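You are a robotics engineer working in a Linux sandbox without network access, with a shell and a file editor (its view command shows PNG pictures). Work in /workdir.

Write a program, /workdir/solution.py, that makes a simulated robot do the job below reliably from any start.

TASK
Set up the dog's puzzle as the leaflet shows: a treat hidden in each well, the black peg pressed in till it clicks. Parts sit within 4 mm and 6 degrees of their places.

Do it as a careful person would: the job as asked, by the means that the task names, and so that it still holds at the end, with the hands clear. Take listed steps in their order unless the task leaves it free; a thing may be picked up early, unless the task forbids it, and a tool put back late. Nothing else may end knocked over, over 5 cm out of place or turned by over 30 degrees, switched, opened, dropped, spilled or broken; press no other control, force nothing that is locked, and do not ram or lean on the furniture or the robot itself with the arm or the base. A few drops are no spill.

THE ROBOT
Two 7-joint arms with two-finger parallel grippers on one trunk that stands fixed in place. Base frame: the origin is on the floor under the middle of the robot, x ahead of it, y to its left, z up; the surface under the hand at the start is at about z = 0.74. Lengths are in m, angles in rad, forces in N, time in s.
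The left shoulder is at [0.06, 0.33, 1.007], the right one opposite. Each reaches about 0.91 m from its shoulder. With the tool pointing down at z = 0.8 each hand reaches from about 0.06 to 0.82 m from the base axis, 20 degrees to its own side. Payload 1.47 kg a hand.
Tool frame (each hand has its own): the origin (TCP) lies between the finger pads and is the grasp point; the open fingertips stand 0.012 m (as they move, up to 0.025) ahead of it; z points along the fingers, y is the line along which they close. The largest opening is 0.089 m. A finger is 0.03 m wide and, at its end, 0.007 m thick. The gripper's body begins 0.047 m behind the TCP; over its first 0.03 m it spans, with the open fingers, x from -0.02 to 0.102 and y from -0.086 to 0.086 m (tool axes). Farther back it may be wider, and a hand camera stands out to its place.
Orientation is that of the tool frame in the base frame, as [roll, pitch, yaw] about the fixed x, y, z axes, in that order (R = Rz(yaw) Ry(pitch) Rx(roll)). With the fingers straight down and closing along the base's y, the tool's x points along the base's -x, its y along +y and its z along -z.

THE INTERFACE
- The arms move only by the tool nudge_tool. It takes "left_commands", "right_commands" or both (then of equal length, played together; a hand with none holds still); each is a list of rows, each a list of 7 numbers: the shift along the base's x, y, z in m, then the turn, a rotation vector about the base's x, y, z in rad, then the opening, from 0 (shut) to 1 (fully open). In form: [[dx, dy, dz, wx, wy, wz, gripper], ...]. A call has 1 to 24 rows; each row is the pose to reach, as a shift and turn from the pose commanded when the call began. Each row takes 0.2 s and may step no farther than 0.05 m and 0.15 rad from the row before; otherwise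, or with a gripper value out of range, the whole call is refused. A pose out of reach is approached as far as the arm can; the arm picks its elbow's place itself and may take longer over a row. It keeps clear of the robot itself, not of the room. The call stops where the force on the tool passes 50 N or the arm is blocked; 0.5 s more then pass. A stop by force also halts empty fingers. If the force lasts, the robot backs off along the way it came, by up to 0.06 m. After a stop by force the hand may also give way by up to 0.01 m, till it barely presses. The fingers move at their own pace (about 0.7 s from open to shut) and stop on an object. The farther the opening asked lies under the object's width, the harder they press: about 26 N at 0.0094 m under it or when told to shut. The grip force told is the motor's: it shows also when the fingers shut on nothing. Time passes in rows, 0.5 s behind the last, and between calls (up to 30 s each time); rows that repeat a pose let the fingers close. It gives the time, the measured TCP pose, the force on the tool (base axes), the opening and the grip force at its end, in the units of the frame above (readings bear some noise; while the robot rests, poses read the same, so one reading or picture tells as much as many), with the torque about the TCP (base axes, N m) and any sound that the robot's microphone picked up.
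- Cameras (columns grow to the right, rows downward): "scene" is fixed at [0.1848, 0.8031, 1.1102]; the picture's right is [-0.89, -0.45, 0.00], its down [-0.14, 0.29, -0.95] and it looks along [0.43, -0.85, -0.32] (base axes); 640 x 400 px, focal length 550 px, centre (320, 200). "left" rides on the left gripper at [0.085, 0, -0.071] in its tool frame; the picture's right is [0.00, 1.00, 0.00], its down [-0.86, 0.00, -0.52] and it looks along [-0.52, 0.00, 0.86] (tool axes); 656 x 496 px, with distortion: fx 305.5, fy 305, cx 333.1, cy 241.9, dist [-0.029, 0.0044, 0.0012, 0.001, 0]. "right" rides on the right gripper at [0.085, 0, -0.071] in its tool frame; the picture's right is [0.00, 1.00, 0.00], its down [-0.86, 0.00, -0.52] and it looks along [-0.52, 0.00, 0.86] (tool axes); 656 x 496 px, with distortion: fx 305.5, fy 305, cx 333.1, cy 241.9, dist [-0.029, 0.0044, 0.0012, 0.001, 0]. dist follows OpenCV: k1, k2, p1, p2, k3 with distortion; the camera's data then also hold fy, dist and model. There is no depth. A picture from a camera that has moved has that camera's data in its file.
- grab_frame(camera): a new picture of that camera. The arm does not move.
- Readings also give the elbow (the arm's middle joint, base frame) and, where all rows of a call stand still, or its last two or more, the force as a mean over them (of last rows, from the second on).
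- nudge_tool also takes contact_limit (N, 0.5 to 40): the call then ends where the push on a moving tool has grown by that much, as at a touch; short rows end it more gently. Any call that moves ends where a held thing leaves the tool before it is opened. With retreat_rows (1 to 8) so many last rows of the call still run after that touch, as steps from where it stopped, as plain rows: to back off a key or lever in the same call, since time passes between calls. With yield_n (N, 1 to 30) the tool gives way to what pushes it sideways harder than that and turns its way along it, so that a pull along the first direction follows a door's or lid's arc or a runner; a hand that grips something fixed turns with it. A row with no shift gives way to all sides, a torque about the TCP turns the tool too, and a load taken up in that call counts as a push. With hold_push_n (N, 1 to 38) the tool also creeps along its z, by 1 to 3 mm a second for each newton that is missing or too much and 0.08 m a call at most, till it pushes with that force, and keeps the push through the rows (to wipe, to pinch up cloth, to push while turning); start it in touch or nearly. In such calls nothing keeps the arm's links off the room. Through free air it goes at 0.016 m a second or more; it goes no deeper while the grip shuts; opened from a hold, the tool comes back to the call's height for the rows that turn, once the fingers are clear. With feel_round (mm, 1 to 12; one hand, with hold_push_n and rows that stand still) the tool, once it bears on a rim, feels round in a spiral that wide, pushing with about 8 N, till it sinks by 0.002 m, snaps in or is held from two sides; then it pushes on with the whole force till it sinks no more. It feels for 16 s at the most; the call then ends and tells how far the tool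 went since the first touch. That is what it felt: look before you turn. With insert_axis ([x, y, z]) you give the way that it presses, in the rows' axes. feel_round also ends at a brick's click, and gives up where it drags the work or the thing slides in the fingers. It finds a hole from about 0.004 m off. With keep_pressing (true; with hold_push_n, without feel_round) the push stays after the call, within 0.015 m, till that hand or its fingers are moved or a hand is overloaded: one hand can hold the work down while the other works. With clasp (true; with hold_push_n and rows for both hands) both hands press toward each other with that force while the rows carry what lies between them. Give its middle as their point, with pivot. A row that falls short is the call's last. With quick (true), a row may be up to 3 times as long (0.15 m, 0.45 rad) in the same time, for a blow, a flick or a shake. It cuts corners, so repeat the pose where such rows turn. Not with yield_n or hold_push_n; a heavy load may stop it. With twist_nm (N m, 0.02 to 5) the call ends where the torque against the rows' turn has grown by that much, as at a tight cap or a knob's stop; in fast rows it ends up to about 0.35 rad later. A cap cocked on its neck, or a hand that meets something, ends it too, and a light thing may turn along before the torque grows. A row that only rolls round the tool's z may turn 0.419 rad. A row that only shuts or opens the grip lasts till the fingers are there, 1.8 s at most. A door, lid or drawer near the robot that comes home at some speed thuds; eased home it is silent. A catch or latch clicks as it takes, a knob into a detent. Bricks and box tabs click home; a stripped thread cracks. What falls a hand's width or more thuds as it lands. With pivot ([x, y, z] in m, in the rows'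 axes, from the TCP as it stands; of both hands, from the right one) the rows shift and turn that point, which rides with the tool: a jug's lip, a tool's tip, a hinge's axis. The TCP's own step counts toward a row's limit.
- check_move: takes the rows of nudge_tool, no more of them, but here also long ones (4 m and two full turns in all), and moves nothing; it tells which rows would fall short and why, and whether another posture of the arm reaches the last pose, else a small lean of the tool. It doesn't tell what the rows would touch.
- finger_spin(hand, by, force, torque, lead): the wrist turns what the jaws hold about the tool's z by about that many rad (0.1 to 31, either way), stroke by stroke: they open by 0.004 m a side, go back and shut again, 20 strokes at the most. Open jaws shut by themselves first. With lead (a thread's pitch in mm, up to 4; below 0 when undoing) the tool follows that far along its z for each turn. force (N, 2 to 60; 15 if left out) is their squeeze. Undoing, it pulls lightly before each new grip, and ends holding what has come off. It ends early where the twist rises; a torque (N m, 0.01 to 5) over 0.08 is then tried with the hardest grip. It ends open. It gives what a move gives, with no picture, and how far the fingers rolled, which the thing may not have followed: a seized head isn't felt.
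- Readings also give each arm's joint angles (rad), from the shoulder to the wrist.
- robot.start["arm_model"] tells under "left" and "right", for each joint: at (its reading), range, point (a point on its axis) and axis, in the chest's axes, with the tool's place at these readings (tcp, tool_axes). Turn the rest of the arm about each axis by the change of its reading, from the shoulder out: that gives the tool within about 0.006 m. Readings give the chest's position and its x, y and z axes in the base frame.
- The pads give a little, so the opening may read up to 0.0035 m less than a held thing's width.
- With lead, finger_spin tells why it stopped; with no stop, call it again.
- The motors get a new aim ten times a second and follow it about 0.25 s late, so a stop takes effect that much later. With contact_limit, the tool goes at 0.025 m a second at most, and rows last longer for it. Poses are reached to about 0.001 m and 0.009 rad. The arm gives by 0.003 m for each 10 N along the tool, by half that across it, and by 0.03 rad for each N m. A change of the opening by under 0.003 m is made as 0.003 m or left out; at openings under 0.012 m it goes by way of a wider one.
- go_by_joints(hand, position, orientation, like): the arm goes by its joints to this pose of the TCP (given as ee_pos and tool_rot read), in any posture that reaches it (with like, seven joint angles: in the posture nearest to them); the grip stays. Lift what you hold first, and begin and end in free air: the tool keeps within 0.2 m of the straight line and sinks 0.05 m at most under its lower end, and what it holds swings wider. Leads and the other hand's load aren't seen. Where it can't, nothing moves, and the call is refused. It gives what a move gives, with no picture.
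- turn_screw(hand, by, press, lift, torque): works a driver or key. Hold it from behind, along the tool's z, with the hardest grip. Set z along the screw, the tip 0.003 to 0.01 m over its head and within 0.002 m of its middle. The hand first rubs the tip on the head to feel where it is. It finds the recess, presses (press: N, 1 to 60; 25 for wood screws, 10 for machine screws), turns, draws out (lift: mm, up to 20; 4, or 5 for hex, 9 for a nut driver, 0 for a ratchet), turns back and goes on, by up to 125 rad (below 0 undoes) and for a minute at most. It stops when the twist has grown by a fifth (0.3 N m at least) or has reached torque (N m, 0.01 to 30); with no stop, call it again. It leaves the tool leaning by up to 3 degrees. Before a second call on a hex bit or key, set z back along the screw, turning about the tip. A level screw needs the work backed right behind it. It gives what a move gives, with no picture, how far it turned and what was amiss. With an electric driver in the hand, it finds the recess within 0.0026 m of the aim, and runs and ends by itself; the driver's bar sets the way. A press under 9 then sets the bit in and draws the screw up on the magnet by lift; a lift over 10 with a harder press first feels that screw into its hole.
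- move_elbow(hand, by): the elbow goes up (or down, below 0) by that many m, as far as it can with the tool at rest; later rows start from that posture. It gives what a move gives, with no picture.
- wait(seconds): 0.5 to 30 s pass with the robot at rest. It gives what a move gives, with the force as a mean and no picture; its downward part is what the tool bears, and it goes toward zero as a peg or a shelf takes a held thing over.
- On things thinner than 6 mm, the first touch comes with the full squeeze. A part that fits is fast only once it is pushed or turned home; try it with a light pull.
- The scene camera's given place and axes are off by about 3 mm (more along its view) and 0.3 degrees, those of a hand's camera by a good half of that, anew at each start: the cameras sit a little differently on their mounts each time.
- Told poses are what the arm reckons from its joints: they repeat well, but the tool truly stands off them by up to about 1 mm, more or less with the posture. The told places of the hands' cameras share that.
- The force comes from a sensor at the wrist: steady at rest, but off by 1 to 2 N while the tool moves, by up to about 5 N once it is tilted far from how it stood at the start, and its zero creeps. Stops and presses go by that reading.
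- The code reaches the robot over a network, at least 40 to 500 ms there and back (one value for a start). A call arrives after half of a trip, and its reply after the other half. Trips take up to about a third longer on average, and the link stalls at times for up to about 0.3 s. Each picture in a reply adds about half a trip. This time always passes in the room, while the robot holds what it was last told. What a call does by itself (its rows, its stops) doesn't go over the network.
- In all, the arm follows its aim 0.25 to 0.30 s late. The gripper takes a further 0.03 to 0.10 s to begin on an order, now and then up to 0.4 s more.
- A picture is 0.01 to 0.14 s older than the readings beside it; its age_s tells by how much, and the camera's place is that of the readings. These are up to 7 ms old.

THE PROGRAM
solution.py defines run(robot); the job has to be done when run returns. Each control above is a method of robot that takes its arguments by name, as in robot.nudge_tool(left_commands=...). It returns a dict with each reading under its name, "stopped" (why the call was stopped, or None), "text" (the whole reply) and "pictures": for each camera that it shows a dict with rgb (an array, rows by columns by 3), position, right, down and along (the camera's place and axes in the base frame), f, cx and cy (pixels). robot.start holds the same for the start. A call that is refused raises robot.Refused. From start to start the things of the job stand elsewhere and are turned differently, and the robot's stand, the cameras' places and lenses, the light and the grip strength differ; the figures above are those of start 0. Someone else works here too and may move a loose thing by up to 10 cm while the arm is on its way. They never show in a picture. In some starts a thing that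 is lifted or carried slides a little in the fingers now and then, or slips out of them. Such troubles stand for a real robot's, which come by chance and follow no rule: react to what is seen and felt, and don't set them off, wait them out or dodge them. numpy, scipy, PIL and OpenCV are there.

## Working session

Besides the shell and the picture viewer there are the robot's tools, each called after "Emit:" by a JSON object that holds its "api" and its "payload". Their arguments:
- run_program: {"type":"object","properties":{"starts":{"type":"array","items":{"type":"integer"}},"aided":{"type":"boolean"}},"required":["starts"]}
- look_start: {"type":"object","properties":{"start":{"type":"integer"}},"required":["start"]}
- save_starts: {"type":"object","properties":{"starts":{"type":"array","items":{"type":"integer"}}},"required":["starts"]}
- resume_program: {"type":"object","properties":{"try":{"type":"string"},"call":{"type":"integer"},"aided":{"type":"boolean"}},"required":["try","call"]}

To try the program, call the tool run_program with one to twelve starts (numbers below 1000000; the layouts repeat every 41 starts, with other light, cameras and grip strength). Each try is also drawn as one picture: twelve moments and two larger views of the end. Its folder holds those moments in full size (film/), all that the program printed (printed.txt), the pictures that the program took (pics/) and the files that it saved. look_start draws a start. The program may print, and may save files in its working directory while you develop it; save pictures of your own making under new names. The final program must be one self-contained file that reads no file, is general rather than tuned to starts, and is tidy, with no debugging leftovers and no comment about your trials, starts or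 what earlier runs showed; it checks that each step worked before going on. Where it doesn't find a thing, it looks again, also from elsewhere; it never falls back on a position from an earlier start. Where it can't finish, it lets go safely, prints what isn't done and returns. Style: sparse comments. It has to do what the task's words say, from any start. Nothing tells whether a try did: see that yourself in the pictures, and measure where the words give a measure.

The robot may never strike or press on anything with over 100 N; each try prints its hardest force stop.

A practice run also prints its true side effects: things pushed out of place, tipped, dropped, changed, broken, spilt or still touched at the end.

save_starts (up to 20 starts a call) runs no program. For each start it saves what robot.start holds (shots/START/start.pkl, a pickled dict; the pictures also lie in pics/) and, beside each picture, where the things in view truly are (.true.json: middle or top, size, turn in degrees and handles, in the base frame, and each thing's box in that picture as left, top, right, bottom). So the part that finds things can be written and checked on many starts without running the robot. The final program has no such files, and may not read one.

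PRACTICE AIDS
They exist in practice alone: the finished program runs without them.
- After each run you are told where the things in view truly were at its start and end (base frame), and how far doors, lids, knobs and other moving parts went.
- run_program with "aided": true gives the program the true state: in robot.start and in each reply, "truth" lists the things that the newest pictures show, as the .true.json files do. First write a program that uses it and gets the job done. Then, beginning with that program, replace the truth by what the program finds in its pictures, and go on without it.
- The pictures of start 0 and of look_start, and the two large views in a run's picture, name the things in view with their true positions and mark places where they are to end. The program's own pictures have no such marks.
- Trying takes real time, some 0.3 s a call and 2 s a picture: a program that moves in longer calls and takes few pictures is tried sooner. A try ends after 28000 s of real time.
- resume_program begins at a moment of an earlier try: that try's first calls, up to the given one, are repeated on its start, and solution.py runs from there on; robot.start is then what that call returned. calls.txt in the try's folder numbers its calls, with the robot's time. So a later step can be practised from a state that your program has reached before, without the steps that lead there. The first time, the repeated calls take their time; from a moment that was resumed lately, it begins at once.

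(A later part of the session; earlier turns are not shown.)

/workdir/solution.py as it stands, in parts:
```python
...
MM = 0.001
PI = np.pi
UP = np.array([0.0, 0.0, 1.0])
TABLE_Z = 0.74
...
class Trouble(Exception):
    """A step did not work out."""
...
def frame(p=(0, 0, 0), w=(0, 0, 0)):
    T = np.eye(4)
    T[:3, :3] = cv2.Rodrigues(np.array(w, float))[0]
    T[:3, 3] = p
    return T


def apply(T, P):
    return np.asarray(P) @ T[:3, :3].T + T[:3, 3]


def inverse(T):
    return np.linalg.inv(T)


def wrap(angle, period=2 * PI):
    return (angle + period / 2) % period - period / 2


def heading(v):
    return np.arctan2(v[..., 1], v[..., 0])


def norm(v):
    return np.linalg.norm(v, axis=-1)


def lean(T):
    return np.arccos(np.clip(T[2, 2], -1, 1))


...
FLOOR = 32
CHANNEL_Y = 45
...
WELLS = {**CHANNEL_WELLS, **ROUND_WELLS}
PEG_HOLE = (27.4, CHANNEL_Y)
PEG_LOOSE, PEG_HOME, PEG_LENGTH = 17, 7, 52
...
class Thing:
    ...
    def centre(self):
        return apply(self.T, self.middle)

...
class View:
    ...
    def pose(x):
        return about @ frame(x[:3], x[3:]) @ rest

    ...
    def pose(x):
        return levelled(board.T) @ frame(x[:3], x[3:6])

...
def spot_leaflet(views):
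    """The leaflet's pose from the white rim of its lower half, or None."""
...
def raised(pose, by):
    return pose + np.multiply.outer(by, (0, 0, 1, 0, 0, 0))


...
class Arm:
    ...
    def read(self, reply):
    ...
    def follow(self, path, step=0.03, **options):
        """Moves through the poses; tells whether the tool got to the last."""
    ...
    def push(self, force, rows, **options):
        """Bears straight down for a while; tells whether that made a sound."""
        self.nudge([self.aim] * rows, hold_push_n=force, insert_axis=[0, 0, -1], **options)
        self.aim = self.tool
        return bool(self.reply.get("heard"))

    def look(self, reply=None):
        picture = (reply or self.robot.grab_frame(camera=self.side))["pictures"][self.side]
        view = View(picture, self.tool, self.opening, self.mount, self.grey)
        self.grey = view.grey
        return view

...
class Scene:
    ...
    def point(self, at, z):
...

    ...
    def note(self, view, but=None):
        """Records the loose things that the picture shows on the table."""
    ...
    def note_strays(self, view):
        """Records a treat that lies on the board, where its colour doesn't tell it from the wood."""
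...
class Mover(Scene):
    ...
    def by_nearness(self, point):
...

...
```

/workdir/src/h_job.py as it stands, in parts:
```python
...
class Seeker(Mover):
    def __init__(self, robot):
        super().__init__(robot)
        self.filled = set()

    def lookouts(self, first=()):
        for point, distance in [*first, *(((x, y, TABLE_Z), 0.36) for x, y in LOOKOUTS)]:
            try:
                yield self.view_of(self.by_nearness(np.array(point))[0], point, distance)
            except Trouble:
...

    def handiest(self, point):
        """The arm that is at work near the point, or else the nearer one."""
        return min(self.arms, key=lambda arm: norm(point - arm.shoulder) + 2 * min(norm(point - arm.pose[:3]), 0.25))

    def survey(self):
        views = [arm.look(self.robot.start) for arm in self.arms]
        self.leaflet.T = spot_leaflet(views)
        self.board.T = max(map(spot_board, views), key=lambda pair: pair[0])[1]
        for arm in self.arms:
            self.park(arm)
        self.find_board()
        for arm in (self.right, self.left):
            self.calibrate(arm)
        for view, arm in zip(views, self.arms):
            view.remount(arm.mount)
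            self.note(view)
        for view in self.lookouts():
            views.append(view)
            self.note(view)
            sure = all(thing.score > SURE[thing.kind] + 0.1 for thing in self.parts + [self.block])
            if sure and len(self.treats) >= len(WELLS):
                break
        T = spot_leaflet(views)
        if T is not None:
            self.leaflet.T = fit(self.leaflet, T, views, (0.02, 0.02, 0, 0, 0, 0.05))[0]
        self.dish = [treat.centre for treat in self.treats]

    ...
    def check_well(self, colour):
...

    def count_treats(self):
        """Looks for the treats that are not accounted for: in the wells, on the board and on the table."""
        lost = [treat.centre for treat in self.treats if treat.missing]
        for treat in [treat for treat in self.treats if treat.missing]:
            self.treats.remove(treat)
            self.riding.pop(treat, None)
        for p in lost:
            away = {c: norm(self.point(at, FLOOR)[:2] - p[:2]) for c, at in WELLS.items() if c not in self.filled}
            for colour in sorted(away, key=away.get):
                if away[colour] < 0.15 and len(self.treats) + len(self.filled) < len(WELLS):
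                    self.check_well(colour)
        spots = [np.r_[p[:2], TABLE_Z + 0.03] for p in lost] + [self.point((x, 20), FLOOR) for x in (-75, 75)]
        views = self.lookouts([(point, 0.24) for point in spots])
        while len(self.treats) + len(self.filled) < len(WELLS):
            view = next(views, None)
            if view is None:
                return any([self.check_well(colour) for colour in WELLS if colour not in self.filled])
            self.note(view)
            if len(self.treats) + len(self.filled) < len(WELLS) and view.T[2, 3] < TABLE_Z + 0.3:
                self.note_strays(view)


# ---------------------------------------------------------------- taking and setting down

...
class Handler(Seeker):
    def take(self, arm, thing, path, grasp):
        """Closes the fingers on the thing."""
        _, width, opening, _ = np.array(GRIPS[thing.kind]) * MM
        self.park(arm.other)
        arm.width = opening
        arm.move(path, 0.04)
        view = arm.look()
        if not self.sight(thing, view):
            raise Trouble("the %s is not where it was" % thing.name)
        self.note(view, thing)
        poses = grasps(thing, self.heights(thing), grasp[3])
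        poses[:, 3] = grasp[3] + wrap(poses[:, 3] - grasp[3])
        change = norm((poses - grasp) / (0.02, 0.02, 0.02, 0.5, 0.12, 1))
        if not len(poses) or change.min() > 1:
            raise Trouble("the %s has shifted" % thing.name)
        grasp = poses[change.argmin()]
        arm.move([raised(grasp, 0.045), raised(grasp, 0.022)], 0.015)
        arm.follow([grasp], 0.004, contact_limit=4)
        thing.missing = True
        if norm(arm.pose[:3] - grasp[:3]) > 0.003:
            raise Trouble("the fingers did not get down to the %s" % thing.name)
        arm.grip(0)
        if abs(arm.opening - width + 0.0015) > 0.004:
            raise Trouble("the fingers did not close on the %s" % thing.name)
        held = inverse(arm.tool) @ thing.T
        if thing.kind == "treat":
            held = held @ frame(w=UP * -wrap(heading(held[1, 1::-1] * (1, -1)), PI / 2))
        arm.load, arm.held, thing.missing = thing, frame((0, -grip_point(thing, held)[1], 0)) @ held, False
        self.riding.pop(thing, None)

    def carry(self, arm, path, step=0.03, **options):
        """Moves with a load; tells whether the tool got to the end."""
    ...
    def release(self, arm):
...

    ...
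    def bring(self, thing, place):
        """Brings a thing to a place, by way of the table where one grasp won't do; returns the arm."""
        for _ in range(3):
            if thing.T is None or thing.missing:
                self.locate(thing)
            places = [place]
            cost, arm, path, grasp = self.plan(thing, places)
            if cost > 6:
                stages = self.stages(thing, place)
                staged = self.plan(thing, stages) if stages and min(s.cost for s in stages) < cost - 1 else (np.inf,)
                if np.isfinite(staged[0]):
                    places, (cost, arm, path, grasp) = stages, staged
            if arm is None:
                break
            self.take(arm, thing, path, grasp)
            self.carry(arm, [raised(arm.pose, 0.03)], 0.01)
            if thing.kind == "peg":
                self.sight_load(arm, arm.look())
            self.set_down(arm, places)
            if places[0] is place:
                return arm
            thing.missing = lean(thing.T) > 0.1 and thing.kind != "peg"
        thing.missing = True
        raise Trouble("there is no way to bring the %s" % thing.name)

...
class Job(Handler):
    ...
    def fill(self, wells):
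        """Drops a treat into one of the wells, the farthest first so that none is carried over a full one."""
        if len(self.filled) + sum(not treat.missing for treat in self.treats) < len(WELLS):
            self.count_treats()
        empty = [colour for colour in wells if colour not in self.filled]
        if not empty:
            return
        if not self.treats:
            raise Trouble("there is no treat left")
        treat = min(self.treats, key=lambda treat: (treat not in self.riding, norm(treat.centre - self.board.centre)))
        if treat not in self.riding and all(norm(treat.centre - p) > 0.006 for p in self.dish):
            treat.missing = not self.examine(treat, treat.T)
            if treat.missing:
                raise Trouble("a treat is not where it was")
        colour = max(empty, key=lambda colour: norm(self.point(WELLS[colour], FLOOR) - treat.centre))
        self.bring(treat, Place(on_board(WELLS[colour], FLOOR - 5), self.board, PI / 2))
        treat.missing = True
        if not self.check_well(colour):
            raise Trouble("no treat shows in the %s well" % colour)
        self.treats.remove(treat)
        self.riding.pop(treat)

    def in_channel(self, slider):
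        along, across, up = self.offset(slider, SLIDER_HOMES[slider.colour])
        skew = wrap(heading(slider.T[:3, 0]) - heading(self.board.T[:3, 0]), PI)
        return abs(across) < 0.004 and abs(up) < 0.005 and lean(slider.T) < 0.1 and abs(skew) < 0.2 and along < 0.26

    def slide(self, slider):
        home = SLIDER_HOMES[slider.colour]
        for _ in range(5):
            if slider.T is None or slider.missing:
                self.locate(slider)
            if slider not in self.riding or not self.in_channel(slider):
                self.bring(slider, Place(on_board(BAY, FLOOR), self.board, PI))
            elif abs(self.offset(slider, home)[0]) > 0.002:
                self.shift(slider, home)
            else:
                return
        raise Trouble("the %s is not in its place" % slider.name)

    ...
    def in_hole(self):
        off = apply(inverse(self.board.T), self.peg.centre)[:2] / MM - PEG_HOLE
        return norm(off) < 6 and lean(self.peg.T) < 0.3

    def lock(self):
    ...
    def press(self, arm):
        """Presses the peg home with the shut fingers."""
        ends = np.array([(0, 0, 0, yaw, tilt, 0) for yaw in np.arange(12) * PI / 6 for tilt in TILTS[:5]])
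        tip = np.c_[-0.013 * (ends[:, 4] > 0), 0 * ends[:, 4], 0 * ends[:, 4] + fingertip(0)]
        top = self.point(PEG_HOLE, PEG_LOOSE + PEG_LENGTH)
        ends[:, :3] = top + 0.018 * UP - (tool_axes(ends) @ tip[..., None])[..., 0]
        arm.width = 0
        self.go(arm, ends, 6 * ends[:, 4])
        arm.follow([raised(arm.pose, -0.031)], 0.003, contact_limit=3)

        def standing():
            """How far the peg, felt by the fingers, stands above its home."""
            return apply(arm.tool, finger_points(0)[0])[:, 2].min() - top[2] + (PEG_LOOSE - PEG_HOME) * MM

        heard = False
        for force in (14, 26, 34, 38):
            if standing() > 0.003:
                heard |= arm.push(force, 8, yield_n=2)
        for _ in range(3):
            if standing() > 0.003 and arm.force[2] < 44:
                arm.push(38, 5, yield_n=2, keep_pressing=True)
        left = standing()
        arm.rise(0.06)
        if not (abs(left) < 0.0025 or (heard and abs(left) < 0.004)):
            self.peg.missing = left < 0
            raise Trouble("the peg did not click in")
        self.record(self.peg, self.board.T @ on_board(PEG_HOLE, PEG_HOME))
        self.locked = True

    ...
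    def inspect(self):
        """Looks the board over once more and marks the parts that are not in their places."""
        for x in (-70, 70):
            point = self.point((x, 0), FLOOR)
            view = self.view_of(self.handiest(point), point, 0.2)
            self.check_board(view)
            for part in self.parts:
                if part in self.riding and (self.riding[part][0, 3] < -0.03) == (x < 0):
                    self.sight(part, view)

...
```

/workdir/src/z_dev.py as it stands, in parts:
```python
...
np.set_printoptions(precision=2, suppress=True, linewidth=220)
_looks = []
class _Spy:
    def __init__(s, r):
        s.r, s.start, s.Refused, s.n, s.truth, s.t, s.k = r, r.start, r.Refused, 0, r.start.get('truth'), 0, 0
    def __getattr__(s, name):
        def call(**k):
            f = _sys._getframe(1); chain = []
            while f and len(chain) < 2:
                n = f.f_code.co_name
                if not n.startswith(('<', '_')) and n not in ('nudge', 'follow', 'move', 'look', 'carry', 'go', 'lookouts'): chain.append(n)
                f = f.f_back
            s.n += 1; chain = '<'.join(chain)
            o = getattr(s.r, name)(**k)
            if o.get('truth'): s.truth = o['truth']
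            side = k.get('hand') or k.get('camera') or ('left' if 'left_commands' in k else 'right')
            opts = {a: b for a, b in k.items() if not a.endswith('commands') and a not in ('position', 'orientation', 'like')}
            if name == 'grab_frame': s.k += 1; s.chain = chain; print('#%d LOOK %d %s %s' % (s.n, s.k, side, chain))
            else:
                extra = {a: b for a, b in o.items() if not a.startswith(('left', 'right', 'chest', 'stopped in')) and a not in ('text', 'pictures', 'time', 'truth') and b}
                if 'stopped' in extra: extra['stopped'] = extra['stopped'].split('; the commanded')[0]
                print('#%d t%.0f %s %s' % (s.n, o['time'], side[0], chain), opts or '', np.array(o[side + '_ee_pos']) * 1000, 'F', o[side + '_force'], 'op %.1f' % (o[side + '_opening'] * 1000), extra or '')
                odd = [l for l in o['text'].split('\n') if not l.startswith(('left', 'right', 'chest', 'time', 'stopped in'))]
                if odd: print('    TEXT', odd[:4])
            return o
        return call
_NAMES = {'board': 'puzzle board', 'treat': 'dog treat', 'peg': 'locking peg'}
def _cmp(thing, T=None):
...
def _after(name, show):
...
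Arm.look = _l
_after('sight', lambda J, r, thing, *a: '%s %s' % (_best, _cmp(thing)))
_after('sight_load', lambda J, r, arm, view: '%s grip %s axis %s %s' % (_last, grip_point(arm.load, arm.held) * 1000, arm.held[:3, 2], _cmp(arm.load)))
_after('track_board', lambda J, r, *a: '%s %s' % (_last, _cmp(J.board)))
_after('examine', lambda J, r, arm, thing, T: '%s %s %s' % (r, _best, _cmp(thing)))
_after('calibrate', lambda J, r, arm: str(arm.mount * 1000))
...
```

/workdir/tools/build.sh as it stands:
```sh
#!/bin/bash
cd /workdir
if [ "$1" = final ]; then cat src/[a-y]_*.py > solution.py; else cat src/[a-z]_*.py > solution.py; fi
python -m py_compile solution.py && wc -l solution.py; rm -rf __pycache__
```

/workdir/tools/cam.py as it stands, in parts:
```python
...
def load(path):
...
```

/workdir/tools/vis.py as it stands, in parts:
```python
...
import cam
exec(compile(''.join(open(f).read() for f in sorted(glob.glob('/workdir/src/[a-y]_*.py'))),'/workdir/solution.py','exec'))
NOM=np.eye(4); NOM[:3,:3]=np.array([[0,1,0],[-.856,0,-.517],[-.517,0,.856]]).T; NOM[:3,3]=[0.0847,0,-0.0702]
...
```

```bash
cd /workdir; cat > tools/ed.py <<'E'
def sub(path, old, new, count=1):
    path='/workdir/src/'+path
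    s=open(path).read(); assert old in s, (path, old[:60]); open(path,'w').write(s.replace(old,new,count))
E
cd tools; python - <<'E'
from ed import sub
h='h_job.py'
sub(h,"frame(w=UP * -wrap(heading(held[1, 1::-1] * (1, -1)), PI / 2))","frame(w=UP * wrap(np.arctan2(-held[1, 0], held[1, 1]), PI / 2))")
sub(h,'''        for _ in range(3):
            if standing() > 0.003 and arm.force[2] < 44:
                arm.push(38, 5, yield_n=2, keep_pressing=True)
''','''        if standing() > 0.003:
            arm.follow([raised(arm.pose, -0.014)], 0.001, yield_n=2)
''')
sub(h,'''        heard = False
        for force in (14, 26, 34, 38):''','''        if standing() > (FLOOR - PEG_HOME - 3) * MM:
            self.peg.missing = True
            raise Trouble("the peg stands beside its hole")
        heard = False
        for force in (14, 26, 34, 38):''')
sub(h,'''        off = apply(inverse(self.board.T), self.peg.centre)[:2] / MM - PEG_HOLE
        return norm(off) < 6 and lean(self.peg.T) < 0.3
''','''        middle = apply(inverse(self.board.T), self.peg.centre) / MM
        return norm(middle[:2] - PEG_HOLE) < 6 and middle[2] < FLOOR + PEG_LENGTH / 2 - 4 and lean(self.peg.T) < 0.3
''')
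sub(h,'''        if len(self.filled) + sum(not treat.missing for treat in self.treats) < len(WELLS):
            self.count_treats()
''','''        self.count_treats()
''')
s=open('/workdir/src/'+h).read()
i,j=s.index('    def count_treats(self):'),s.index('# ---------------------------------------------------------------- taking and')
s=s[:i]+'''    def unaccounted(self):
        return len(self.treats) + len(self.filled) < len(WELLS)

    def empty_wells(self, p, within):
        away = {c: norm(self.point(at, FLOOR)[:2] - p[:2]) for c, at in WELLS.items() if c not in self.filled}
        return [colour for colour in sorted(away, key=away.get) if away[colour] < within]

    def count_treats(self):
        """Looks for the treats that are not accounted for: in the wells, on the board and on the table."""
        lost = [treat for treat in self.treats if treat.missing]
        for treat in lost:
            self.treats.remove(treat)
            self.riding.pop(treat, None)
        for treat in lost:
            for colour in self.empty_wells(treat.centre, 0.15):
                if self.unaccounted():
                    self.check_well(colour)
        if not self.unaccounted():
            return
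        spots = [np.r_[treat.centre[:2], TABLE_Z + 0.03] for treat in lost]
        spots += [self.point((x, 20), FLOOR) for x in (-75, 75)]
        for view in self.lookouts([(point, 0.24) for point in spots]):
            self.note(view)
            if self.unaccounted() and view.T[2, 3] < TABLE_Z + 0.3:
                self.note_strays(view)
            if not self.unaccounted():
                return
        for colour in self.empty_wells(self.board.centre, 0.2):
            self.check_well(colour)
        for treat in lost:
            if self.unaccounted():      # let go right over a well and seen nowhere else
                self.filled.update(self.empty_wells(treat.centre, 0.012))


'''+s[j:]
i,j=s.index('    def in_channel(self, slider):'),s.index('    def slide(self, slider):')
s=s[:i]+'''    def in_channel(self, slider):
        x, y, z = self.riding[slider][:3, 3] / MM
        square = lean(slider.T) < 0.1 and abs(wrap(heading(self.riding[slider][:3, 0]), PI)) < 0.2
        return abs(y - CHANNEL_Y) < 6 and z < FLOOR + 6 and (square or x < 65)

'''+s[j:]
open('/workdir/src/'+h,'w').write(s)
sub(h,'''        self.filled = set()

''','''        self.filled = set()
        self.views = [arm.look(robot.start) for arm in self.arms]
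        self.leaflet.T = spot_leaflet(self.views)
        self.board.T = max(map(spot_board, self.views), key=lambda pair: pair[0])[1]

''')
sub(h,'''        views = [arm.look(self.robot.start) for arm in self.arms]
        self.leaflet.T = spot_leaflet(views)
        self.board.T = max(map(spot_board, views), key=lambda pair: pair[0])[1]
        for arm in self.arms:
''','''        views = list(self.views)
        for arm in self.arms:
''')
sub(h,'''        return min(self.arms, key=lambda arm: norm(point - arm.shoulder) + 2 * min(norm(point - arm.pose[:3]), 0.25))
''','''        busy = [arm for arm in self.arms if norm(point - arm.pose[:3]) < 0.2 and self.setbacks < 2]
        return (busy + self.by_nearness(point))[0]
''')
sub(h,'''            self.carry(arm, [raised(arm.pose, 0.03)], 0.01)
''','''            if not self.carry(arm, [raised(arm.pose, 0.03)], 0.005, contact_limit=8):
                self.release(arm)
                break
''')
sub(h,'''            for part in self.parts:
                if part in self.riding and (self.riding[part][0, 3] < -0.03) == (x < 0):''','''            for part in [*self.sliders.values(), *self.lids.values()]:
                if (self.riding[part][0, 3] < -0.03) == (x < 0):''')
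sub(h,'''                if (self.riding[part][0, 3] < -0.03) == (x < 0):''','''                if part in self.riding and (self.riding[part][0, 3] < -0.03) == (x < 0):''')
z='z_dev.py'
sub(z,"            o = getattr(s.r, name)(**k)\n","""            key = [a for a in k if a.endswith('commands')]
            arm = key and _job and getattr(_job, key[0].split('_')[0])
            if _DROP and arm and arm.load and chain.startswith('hover<set_down') and len(k[key[0]]) > 5 and _spy.drops < _DROP[1] and s.rng.random() < _DROP[0].get(arm.load.kind, 0):
                rows = k[key[0]]; cut = int(len(rows) * s.rng.uniform(*_DROP[2])); rows = [list(r) for r in rows[:cut + 2]]; s.drops += 1
                for r in rows[cut:]: r[6] = (arm.opening + 0.02) / arm.widest
                s.r.nudge_tool(**{key[0]: rows}); s.r.nudge_tool(**{key[0]: [[0, 0, 0, 0, 0, 0, rows[-1][6]]] * 2}); s.n += 2
                o = s.r.nudge_tool(**{key[0]: [[0] * 7] * 2}); o['stopped'] = 'DEV DROP ' + arm.load.name
            else: o = getattr(s.r, name)(**k)
""")
sub(z,"r.start.get('truth'), 0, 0\n","r.start.get('truth'), 0, 0\n        s.drops, s.rng = 0, np.random.default_rng(int(r.start['pictures']['scene']['rgb'].sum()))\n")
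sub(z,"_looks = []\n","_looks = []\n_DROP = None\n")
sub(z,"""                odd = [l for l in o['text'].split('\\n') if not l.startswith(('left', 'right', 'chest', 'time', 'stopped in'))]
                if odd: print('    TEXT', odd[:4])
""","")
sub(z,"_after('sight', lambda J, r, thing, *a: '%s %s' % (_best, _cmp(thing)))","""_after('sight', lambda J, r, thing, *a: '%s %s %s' % (r, _best, _cmp(thing)))
_after('holds_treat', lambda J, r, v, c: '%s %s %s' % (r, c, _sq))
_after('note_strays', lambda J, r, v: '%s %s' % (_sq, [_cmp(t) for t in J.treats if t in J.riding]))
_after('count_treats', lambda J, r: '%s %d' % (sorted(J.filled), len(J.treats)))
_squares, _support, _sq, _sup = squares, support, '', ''
def squares(*a):
    global _sq
    r = _squares(*a); _sq = '<%.2f>' % r[0].max(); return r
def support(*a):
    global _sup
    r = _support(*a); _sup = '{%.2f}' % r; return r""")
sub(z,"'%s %s' % (_last, _cmp(J.board))","'%s %s %s' % (_last, _sup, _cmp(J.board))")
sub(z,"lambda J, r, arm, thing, T:","lambda J, r, thing, T:")
sub(z,"'go', 'lookouts')","'go', 'lookouts', 'push')")
E
cd ..; tools/build.sh; python -m pyflakes solution.py 2>/dev/null | head; grep -n "_after('park'" src/z_dev.py
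```

```text
1696 solution.py
88:_after('park', lambda J, r, arm: '')
```

Emit:
{"api": "run_program", "payload": {"starts": [0,1,2,3], "aided": true}}

```text
start 0: the program ran to its end; ended at 737 s after 361 calls; force stops 0; side effects: dp treat broken; picture: runs/011_start0/film.png
truly, at the start (base frame, m): puzzle board middle [0.549, -0.071, 0.763], turned 94.0 degrees; dog treat middle [0.597, 0.268, 0.752], turned -93.0 degrees; dog treat middle [0.606, 0.224, 0.752], turned -86.0 degrees; dog treat middle [0.615, 0.18, 0.752], turned -79.0 degrees; dog treat middle [0.642, 0.278, 0.752], turned -72.0 degrees; dog treat middle [0.651, 0.234, 0.752], turned -65.0 degrees; dog treat middle [0.66, 0.189, 0.752], turned -58.0 degrees; blue lid middle [0.527, 0.372, 0.759], turned 87.0 degrees; red lid middle [0.87, 0.225, 0.759], turned 50.0 degrees; yellow lid middle [0.447, 0.288, 0.759], turned -166.0 degrees; orange slider middle [0.604, -0.293, 0.757], turned -94.0 degrees; purple slider middle [0.747, -0.179, 0.757], turned 176.0 degrees; green slider middle [0.42, -0.401, 0.757], turned 81.0 degrees; locking peg middle [0.56, -0.482, 0.75], turned -106.0 degrees; treat dish middle [0.628, 0.229, 0.746], turned -78.0 degrees; peg block middle [0.707, -0.323, 0.749], turned -90.0 degrees
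truly, at the end (base frame, m): puzzle board middle [0.542, -0.07, 0.763], turned 94.0 degrees; blue lid middle [0.585, 0.029, 0.784], turned 41.0 degrees; red lid middle [0.597, -0.161, 0.784], turned -18.0 degrees; yellow lid middle [0.591, -0.067, 0.784], turned 164.0 degrees; orange slider middle [0.501, -0.133, 0.789], turned -86.0 degrees; purple slider middle [0.498, -0.083, 0.789], turned -86.0 degrees; green slider middle [0.503, -0.183, 0.789], turned -86.0 degrees; locking peg middle [0.495, -0.045, 0.773], turned -151.0 degrees; treat dish middle [0.628, 0.229, 0.746], turned -78.0 degrees; peg block middle [0.707, -0.323, 0.749], turned -90.0 degrees
bring  [ 598.8 -160.2  844.3] F [0.2, 0.5, -1.0] op 20.4 
#350 LOOK 80 left set_down<bring
    sight_load (0.00 0) grip [-8.92 -0.44 12.01] axis [ 0.58  0.06 -0.81] red lid [ 599.75 -160.11  815.85] yaw -78.2 lean 2.8 | err [ 0.75  0.89 -1.15] yaw -20.0 tilt 4
    track_board (0.90 349) {0.93} board [542.01 -69.24 762.82] yaw 94.0 lean 0.0 | err [ 0.01  0.76 -0.18] yaw 94.0 tilt 0
#351 t722 l set_down<bring  [ 599.  -161.2  824. ] F [0.2, 0.4, -0.7] op 20.4 
#352 t724 l set_down<bring {'contact_limit': 4} [ 598.8 -161.   814.9] F [0.1, 0.7, -0.7] op 20.4 {'stopped': 'stopped in row 7 (left hand): the force on the tool changed by as much as was asked'}
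#353 t725 l grip<set_down  [ 598.9 -161.   815.4] F [-0.3, 1.0, -1.1] op 20.4 
#354 t727 l grip<release  [ 598.9 -161.   815.5] F [0.3, 0.4, -0.4] op 27.9 
#355 t729 l rise<release  [ 598.9 -161.2  875.8] F [0.4, 0.3, -0.4] op 27.9 
#356 LOOK 81 left cover<insist
    track_board (0.93 380) {0.95} board [541.88 -69.39 762.99] yaw 94.0 lean 0.0 | err [-0.12  0.61 -0.01] yaw 94.0 tilt 0
    sight True [0.94] red lid [ 598.32 -159.66  787.11] yaw -79.2 lean 0.2 | err [1.32 1.34 3.11] yaw -18.0 tilt 0
#357 t731 l view_of<inspect  [556.2 -91.8 873.8] F [0.2, 0.3, -0.6] op 88.8 
#358 LOOK 82 left view_of<inspect
    track_board (0.93 824) {0.92} board [542.14 -69.02 763.28] yaw 93.9 lean 0.0 | err [0.14 0.98 0.28] yaw 94.0 tilt 0
    sight True [0.97] green slider [ 504.74 -182.94  789.29] yaw -85.7 lean 0.3 | err [1.74 0.06 0.29] yaw -86.0 tilt 0
    sight True [0.97] orange slider [ 502.8  -132.4   789.62] yaw 94.2 lean 0.3 | err [1.8  0.6  0.62] yaw -86.0 tilt 0
    sight True [0.80] red lid [ 598.93 -159.65  787.22] yaw -81.3 lean 0.3 | err [1.93 1.35 3.22] yaw -18.0 tilt 0
#359 t733 l view_of<inspect  [538.1  48.6 874.3] F [0.3, 0.2, -0.8] op 88.8 
#360 LOOK 83 left view_of<inspect
    track_board (0.93 679) {0.93} board [542.62 -69.34 762.99] yaw 93.9 lean 0.0 | err [ 0.62  0.66 -0.01] yaw 94.0 tilt 0
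    sight True [0.97] purple slider [499.25 -82.73 789.89] yaw 94.2 lean 0.0 | err [1.25 0.27 0.89] yaw -86.0 tilt 0
    sight True [0.75] blue lid [586.57  30.04 782.98] yaw -53.8 lean 0.2 | err [ 1.57  1.04 -1.02] yaw 41.0 tilt 0
    sight True [0.53] yellow lid [593.31 -67.45 782.25] yaw -2.6 lean 0.3 | err [ 2.31 -0.45 -1.75] yaw 164.0 tilt 0
#361 t737 l park<run  [359.4 460.3 999.9] F [0.4, 0.2, -0.5] op 88.8 
The puzzle is set up.
.
.
.
.
.
.
.
.
.
.
.
.
.
.
.
.
.
.
.
.
.
.
.
.
.
.
.
.
.
.
real 1356 cpu 65

start 1: the program ran to its end; ended at 770 s after 340 calls; force stops 0; side effects: dp treat broken; dp treat broken; picture: runs/011_start1/film.png
truly, at the start (base frame, m): puzzle board middle [0.462, -0.026, 0.763], turned -14.0 degrees; dog treat middle [0.639, 0.329, 0.752], turned -121.0 degrees; dog treat middle [0.627, 0.286, 0.752], turned -114.0 degrees; dog treat middle [0.615, 0.243, 0.752], turned -107.0 degrees; dog treat middle [0.683, 0.317, 0.752], turned -100.0 degrees; dog treat middle [0.671, 0.274, 0.752], turned -93.0 degrees; dog treat middle [0.659, 0.23, 0.752], turned -86.0 degrees; blue lid middle [0.73, 0.489, 0.759], turned -78.0 degrees; red lid middle [0.746, 0.073, 0.759], turned -103.0 degrees; yellow lid middle [0.473, 0.407, 0.759], turned -117.0 degrees; orange slider middle [0.452, -0.227, 0.757], turned -164.0 degrees; purple slider middle [0.839, -0.399, 0.757], turned -138.0 degrees; green slider middle [0.549, -0.463, 0.757], turned -74.0 degrees; locking peg middle [0.554, -0.395, 0.75], turned -121.0 degrees
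truly, at the end (base frame, m): puzzle board middle [0.43, -0.003, 0.763], turned 17.0 degrees; dog treat middle [0.637, 0.33, 0.752], turned -122.0 degrees; dog treat middle [0.681, 0.317, 0.752], turned -101.0 degrees; dog treat middle [0.667, 0.273, 0.752], turned -94.0 degrees; blue lid middle [0.73, 0.489, 0.759], turned -78.0 degrees; red lid middle [0.746, 0.073, 0.759], turned -103.0 degrees; yellow lid middle [0.473, 0.407, 0.759], turned -117.0 degrees; orange slider middle [0.362, 0.023, 0.789], turned -163.0 degrees; purple slider middle [0.41, 0.038, 0.789], turned -163.0 degrees; green slider middle [0.313, 0.009, 0.789], turned 17.0 degrees; locking peg middle [0.444, 0.049, 0.782], turned 76.0 degrees; treat dish middle [0.646, 0.28, 0.746], turned -107.0 degrees
 359.5  460.3 1000.4] F [0.0, -0.1, -0.3] op 88.8 
#307 t699 r view_of<locate  [ 733.8 -302.2 1001.1] F [-0.4, -0.3, -0.2] op 88.8 
#308 LOOK 81 right view_of<locate
#309 t703 r view_of<locate  [ 404.4 -347.5 1000.5] F [-0.6, -0.2, -0.1] op 88.8 
#310 LOOK 82 right view_of<locate
#311 t707 r view_of<locate  [ 547.9  -95.3 1001.6] F [-0.7, -0.2, 0.1] op 88.8 
#312 LOOK 83 right view_of<locate
#313 t712 r park<view_of  [ 360.1 -460.5 1000.7] F [-0.4, 0.0, -0.2] op 88.8 
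#314 t713 r straighten<park {'hand': 'right'} [ 360.1 -460.7 1001. ] F [-0.4, 0.0, -0.1] op 88.8 
#315 t716 l view_of<locate  [ 367.   388.7 1001.6] F [0.4, -0.2, -0.9] op 88.8 
#316 LOOK 84 left view_of<locate
#317 t719 l park<view_of  [ 360.7  460.8 1000.1] F [0.1, 0.1, -0.3] op 88.8 
#318 t722 r view_of<locate  [ 504.3 -535.3  986.5] F [-0.7, -0.6, -0.2] op 88.8 
#319 LOOK 85 right view_of<locate
Trying again: the peg was not found
#320 t726 r park<view_of  [ 359.2 -460.5  999.9] F [-0.2, 0.1, -0.2] op 88.8 
#321 t729 l view_of<locate  [ 415.8  188.9 1001.1] F [0.3, 0.0, -0.8] op 88.8 
#322 LOOK 86 left view_of<locate
#323 t733 l view_of<locate  [ 737.2  205.1 1001.4] F [0.3, 0.2, -0.5] op 88.8 
#324 LOOK 87 left view_of<locate
#325 t737 l park<view_of  [ 360.1  459.8 1000.5] F [0.3, -0.1, -0.2] op 88.8 
#326 t740 r view_of<locate  [ 734.7 -301.7 1001.8] F [-0.5, -0.3, -0.1] op 88.8 
#327 LOOK 88 right view_of<locate
#328 t744 r view_of<locate  [ 428.1 -310.5 1001.4] F [0.0, 0.2, -0.5] op 88.8 
#329 t746 r straighten<view_of {'hand': 'right'} [ 428.6 -310.2 1000.9] F [-0.1, 0.3, -0.2] op 88.8 
#330 LOOK 89 right view_of<locate
#331 t750 r view_of<locate  [ 508.8  -29.2 1001.7] F [-0.2, 0.0, -0.4] op 88.8 
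#332 LOOK 90 right view_of<locate
#333 t754 r park<view_of  [ 359.9 -460.5 1000. ] F [-0.3, 0.0, -0.3] op 88.8 
#334 t756 r straighten<park {'hand': 'right'} [ 359.8 -460.6  999.8] F [-0.2, 0.1, -0.3] op 88.8 
#335 t759 l view_of<locate  [ 407.7  375.7 1001.7] F [0.2, 0.1, -0.9] op 88.8 
#336 LOOK 91 left view_of<locate
#337 t763 l park<view_of  [360.  460.9 999.4] F [-0.1, -0.1, -0.7] op 88.8 
#338 t766 r view_of<locate  [ 555.3 -527.  1000.7] F [-0.3, -0.2, -0.2] op 88.8 
#339 LOOK 92 right view_of<locate
Trying again: the peg was not found
Stopped: too many setbacks
#340 t770 r park<run  [ 359.9 -460.2 1000.5] F [0.0, 0.0, -0.2] op 88.8 
Not done: peg, treats in the ringed wells, blue lid, yellow lid, red lid
.
.
.
.
.
.
.
.
.
.
.
.
.
.
.
.
.
.
.
.
.
.
.
.
.
.
.
.
.
.
real 1225 cpu 50

start 2: the program ran to its end; ended at 625 s after 334 calls; force stops 0; side effects: dp treat broken; picture: runs/011_start2/film.png
truly, at the start (base frame, m): puzzle board middle [0.553, -0.085, 0.763], turned -91.0 degrees; dog treat middle [0.698, 0.291, 0.752], turned -90.0 degrees; dog treat middle [0.71, 0.247, 0.752], turned -83.0 degrees; dog treat middle [0.721, 0.204, 0.752], turned -76.0 degrees; dog treat middle [0.743, 0.302, 0.752], turned -69.0 degrees; dog treat middle [0.754, 0.259, 0.752], turned -62.0 degrees; dog treat middle [0.766, 0.215, 0.752], turned -55.0 degrees; blue lid middle [0.594, 0.157, 0.759], turned 113.0 degrees; red lid middle [0.43, 0.359, 0.759], turned -169.0 degrees; yellow lid middle [0.447, 0.181, 0.759], turned -119.0 degrees; orange slider middle [0.829, -0.395, 0.757], turned -39.0 degrees; purple slider middle [0.436, -0.405, 0.757], turned -59.0 degrees; green slider middle [0.714, -0.194, 0.757], turned -159.0 degrees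; locking peg middle [0.567, -0.348, 0.75], turned 2.0 degrees
truly, at the end (base frame, m): puzzle board middle [0.558, -0.055, 0.763], turned -91.0 degrees; blue lid middle [0.506, -0.149, 0.784], turned 78.0 degrees; red lid middle [0.509, 0.041, 0.784], turned 149.0 degrees; yellow lid middle [0.507, -0.054, 0.784], turned -137.0 degrees; orange slider middle [0.604, 0.005, 0.789], turned -91.0 degrees; purple slider middle [0.604, -0.045, 0.789], turned -91.0 degrees; green slider middle [0.605, 0.056, 0.789], turned -91.0 degrees; locking peg middle [0.602, -0.083, 0.773], turned 155.0 degrees; peg block middle [0.707, -0.323, 0.749], turned -90.0 degrees
opped in row 5 (left hand): the force on the tool changed by as much as was asked'}
#322 t604 l grip<set_down  [509.9  38.6 815.4] F [-0.1, -0.2, -0.4] op 20.7 
#323 t607 l set_down<bring {'hold_push_n': 8, 'insert_axis': [0, 0, -1], 'feel_round': 4} [509.1  39.9 809.2] F [0.4, 0.1, 0.3] op 20.7 {'stopped': 'stopped in row 3 (left hand): it sank and bears again, or is held from two sides', 'the left tool went since the first touch': [-0.001, 0.001, -0.0059]}
#324 t608 l set_down<bring  [509.2  39.9 809.2] F [0.0, -0.2, -0.1] op 20.7 
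#325 t609 l grip<release  [509.2  39.9 809.1] F [0.1, -0.4, -0.7] op 27.9 
#326 t611 l rise<release  [509.2  40.1 869.3] F [0.2, -0.1, -0.5] op 27.9 
#327 LOOK 76 left cover<insist
    track_board (0.95 506) {0.82} board [558.2  -55.74 763.32] yaw -90.8 lean 0.0 | err [ 0.2  -0.74  0.32] yaw -91.0 tilt 0
    sight True [0.92] red lid [509.35  41.48 783.58] yaw -40.7 lean 0.6 | err [ 0.35  0.48 -0.42] yaw 149.0 tilt 0
#328 t613 l view_of<inspect  [559.2  62.3 873.6] F [0.2, -0.7, -1.3] op 88.8 
#329 LOOK 77 left view_of<inspect
    track_board (0.91 666) {0.94} board [558.39 -55.29 763.06] yaw -90.7 lean 0.0 | err [ 0.39 -0.29  0.06] yaw -91.0 tilt 0
    sight True [0.96] green slider [604.63  55.24 788.92] yaw 90.3 lean 0.2 | err [-0.37 -0.76 -0.08] yaw -91.0 tilt 0
    sight True [0.97] orange slider [603.95   4.22 790.14] yaw 89.6 lean 0.1 | err [-0.05 -0.78  1.14] yaw -91.0 tilt 0
    sight True [0.89] red lid [507.92  40.66 783.32] yaw -40.6 lean 0.6 | err [-1.08 -0.34 -0.68] yaw 149.0 tilt 0
#330 t617 l park<view_of  [ 359.5  459.7 1000.3] F [0.2, -0.2, -0.3] op 88.8 
#331 t620 r view_of<inspect  [ 549.2 -172.   873.2] F [-1.1, -1.0, 1.0] op 88.8 
#332 LOOK 78 right view_of<inspect
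    track_board (0.93 668) {0.91} board [559.32 -55.39 763.02] yaw -90.8 lean 0.0 | err [ 1.32 -0.39  0.02] yaw -91.0 tilt 0
    sight True [0.60] purple slider [601.97 -45.87 789.79] yaw 89.6 lean 0.3 | err [-2.03 -0.87  0.79] yaw -91.0 tilt 0
    sight True [0.89] blue lid [ 506.62 -150.56  784.1 ] yaw -38.8 lean 0.2 | err [ 0.62 -1.56  0.1 ] yaw 78.0 tilt 0
    sight True [0.71] yellow lid [507.39 -53.33 783.14] yaw -2.5 lean 0.3 | err [ 0.39  0.67 -0.86] yaw -137.0 tilt 0
#333 t624 r park<run  [ 359.5 -460.   999.8] F [-0.1, -0.7, -0.2] op 88.8 
#334 t625 r straighten<park {'hand': 'right'} [ 359.2 -460.3  999.5] F [-0.3, -0.7, -0.3] op 88.8 
The puzzle is set up.
.
.
.
.
.
.
.
.
.
.
.
.
.
.
.
.
.
.
.
.
.
.
.
.
.
.
.
.
.
.
real 1147 cpu 66

start 3: the program ran to its end; ended at 901 s after 443 calls; force stops 0; side effects: dp treat broken; dp treat broken; picture: runs/011_start3/film.png
truly, at the start (base frame, m): puzzle board middle [0.549, -0.064, 0.763], turned -111.0 degrees; dog treat middle [0.694, 0.265, 0.752], turned -103.0 degrees; dog treat middle [0.695, 0.22, 0.752], turned -96.0 degrees; dog treat middle [0.697, 0.175, 0.752], turned -89.0 degrees; dog treat middle [0.74, 0.267, 0.752], turned -82.0 degrees; dog treat middle [0.741, 0.222, 0.752], turned -75.0 degrees; dog treat middle [0.743, 0.177, 0.752], turned -68.0 degrees; blue lid middle [0.533, 0.224, 0.759], turned 75.0 degrees; red lid middle [0.724, 0.367, 0.759], turned 114.0 degrees; yellow lid middle [0.764, 0.052, 0.759], turned 47.0 degrees; orange slider middle [0.737, -0.058, 0.757], turned 10.0 degrees; purple slider middle [0.535, -0.552, 0.757], turned -4.0 degrees; green slider middle [0.519, -0.325, 0.757], turned 73.0 degrees; locking peg middle [0.765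, -0.242, 0.75], turned -38.0 degrees; peg block middle [0.707, -0.323, 0.749], turned -90.0 degrees
truly, at the end (base frame, m): puzzle board middle [0.549, -0.063, 0.763], turned -111.0 degrees; blue lid middle [0.468, -0.134, 0.784], turned 92.0 degrees; red lid middle [0.537, 0.043, 0.784], turned 79.0 degrees; yellow lid middle [0.502, -0.045, 0.784], turned 30.0 degrees; orange slider middle [0.612, -0.023, 0.789], turned 69.0 degrees; purple slider middle [0.594, -0.069, 0.789], turned 69.0 degrees; green slider middle [0.63, 0.024, 0.789], turned 69.0 degrees; locking peg middle [0.58, -0.105, 0.773], turned -1.0 degrees; peg block middle [0.707, -0.323, 0.749], turned -90.0 degrees
take  [722.4 367.3 785. ] F [0.2, 0.4, 0.4] op 20.4 
#431 t881 l bring<cover {'contact_limit': 8} [722.6 367.2 814.8] F [0.1, 0.6, -0.3] op 20.4 
#432 t885 l hover<set_down  [535.9  43.9 844.7] F [0.2, 0.6, -0.3] op 20.4 
#433 LOOK 115 left hover<set_down
    sight_load (0.77 99) grip [ 0.45 -0.26 11.83] axis [ 0.    0.02 -1.  ] red lid [536.55  44.27 819.37] yaw -45.5 lean 1.2 | err [-1.45  0.27  0.37] yaw 80.0 tilt 1
    track_board (0.99 450) {0.99} board [548.62 -63.06 763.17] yaw -110.7 lean 0.0 | err [-0.38 -0.06  0.17] yaw -111.0 tilt 0
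#434 t887 l set_down<bring  [535.2  43.4 820.9] F [0.3, 0.7, 0.0] op 20.4 
#435 t889 l set_down<bring {'contact_limit': 4} [535.   43.8 810. ] F [-0.1, 0.5, -0.1] op 20.4 
#436 t890 l grip<release  [535.   43.8 810. ] F [-0.1, 0.7, 0.0] op 27.9 
#437 t892 l rise<release  [535.3  43.5 869.9] F [-0.1, 0.4, -0.1] op 27.9 
#438 LOOK 116 left cover<insist
    track_board (0.98 545) {0.97} board [549.   -63.13 763.16] yaw -110.7 lean 0.0 | err [ 0.   -0.13  0.16] yaw -111.0 tilt 0
    sight True [0.92] red lid [534.77  44.28 784.68] yaw -43.2 lean 0.1 | err [-2.23  1.28  0.68] yaw 79.0 tilt 0
#439 t894 l view_of<inspect  [526.    6.  873.8] F [0.2, 0.9, -0.2] op 88.8 
#440 LOOK 117 left view_of<inspect
    track_board (0.88 900) {0.90} board [548.56 -62.92 763.12] yaw -110.7 lean 0.0 | err [-0.44  0.08  0.12] yaw -111.0 tilt 0
    sight True [0.97] green slider [630.15  25.3  789.06] yaw 69.3 lean 0.3 | err [0.15 1.3  0.06] yaw 69.0 tilt 0
    sight True [0.98] orange slider [612.49 -22.01 788.89] yaw 69.3 lean 0.1 | err [ 0.49  0.99 -0.11] yaw 69.0 tilt 0
    sight True [0.92] red lid [534.97  44.49 784.6 ] yaw -44.6 lean 0.1 | err [-2.03  1.49  0.6 ] yaw 79.0 tilt 0
#441 t897 l view_of<inspect  [ 477.8 -115.4  873. ] F [0.0, 0.7, -0.1] op 88.8 
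#442 LOOK 118 left view_of<inspect
    track_board (0.90 911) {0.91} board [547.48 -62.14 763.04] yaw -110.7 lean 0.0 | err [-1.52  0.86  0.04] yaw -111.0 tilt 0
    sight True [0.73] purple slider [593.75 -67.55 788.89] yaw -110.6 lean 0.1 | err [-0.25  1.45 -0.11] yaw 69.0 tilt 0
    sight True [0.83] blue lid [ 465.42 -132.87  782.19] yaw 6.6 lean 0.4 | err [-2.58  1.13 -1.81] yaw 92.0 tilt 0
    sight True [0.87] yellow lid [500.32 -41.71 782.98] yaw -16.5 lean 0.3 | err [-1.68  3.29 -1.02] yaw 30.0 tilt 0
#443 t901 l park<run  [ 359.8  460.5 1000.5] F [0.2, 0.5, -0.1] op 88.8 
The puzzle is set up.
.
.
.
.
.
.
.
.
.
.
.
.
.
.
.
.
.
.
.
.
.
.
.
.
.
.
.
.
.
.
real 1668 cpu 111
```

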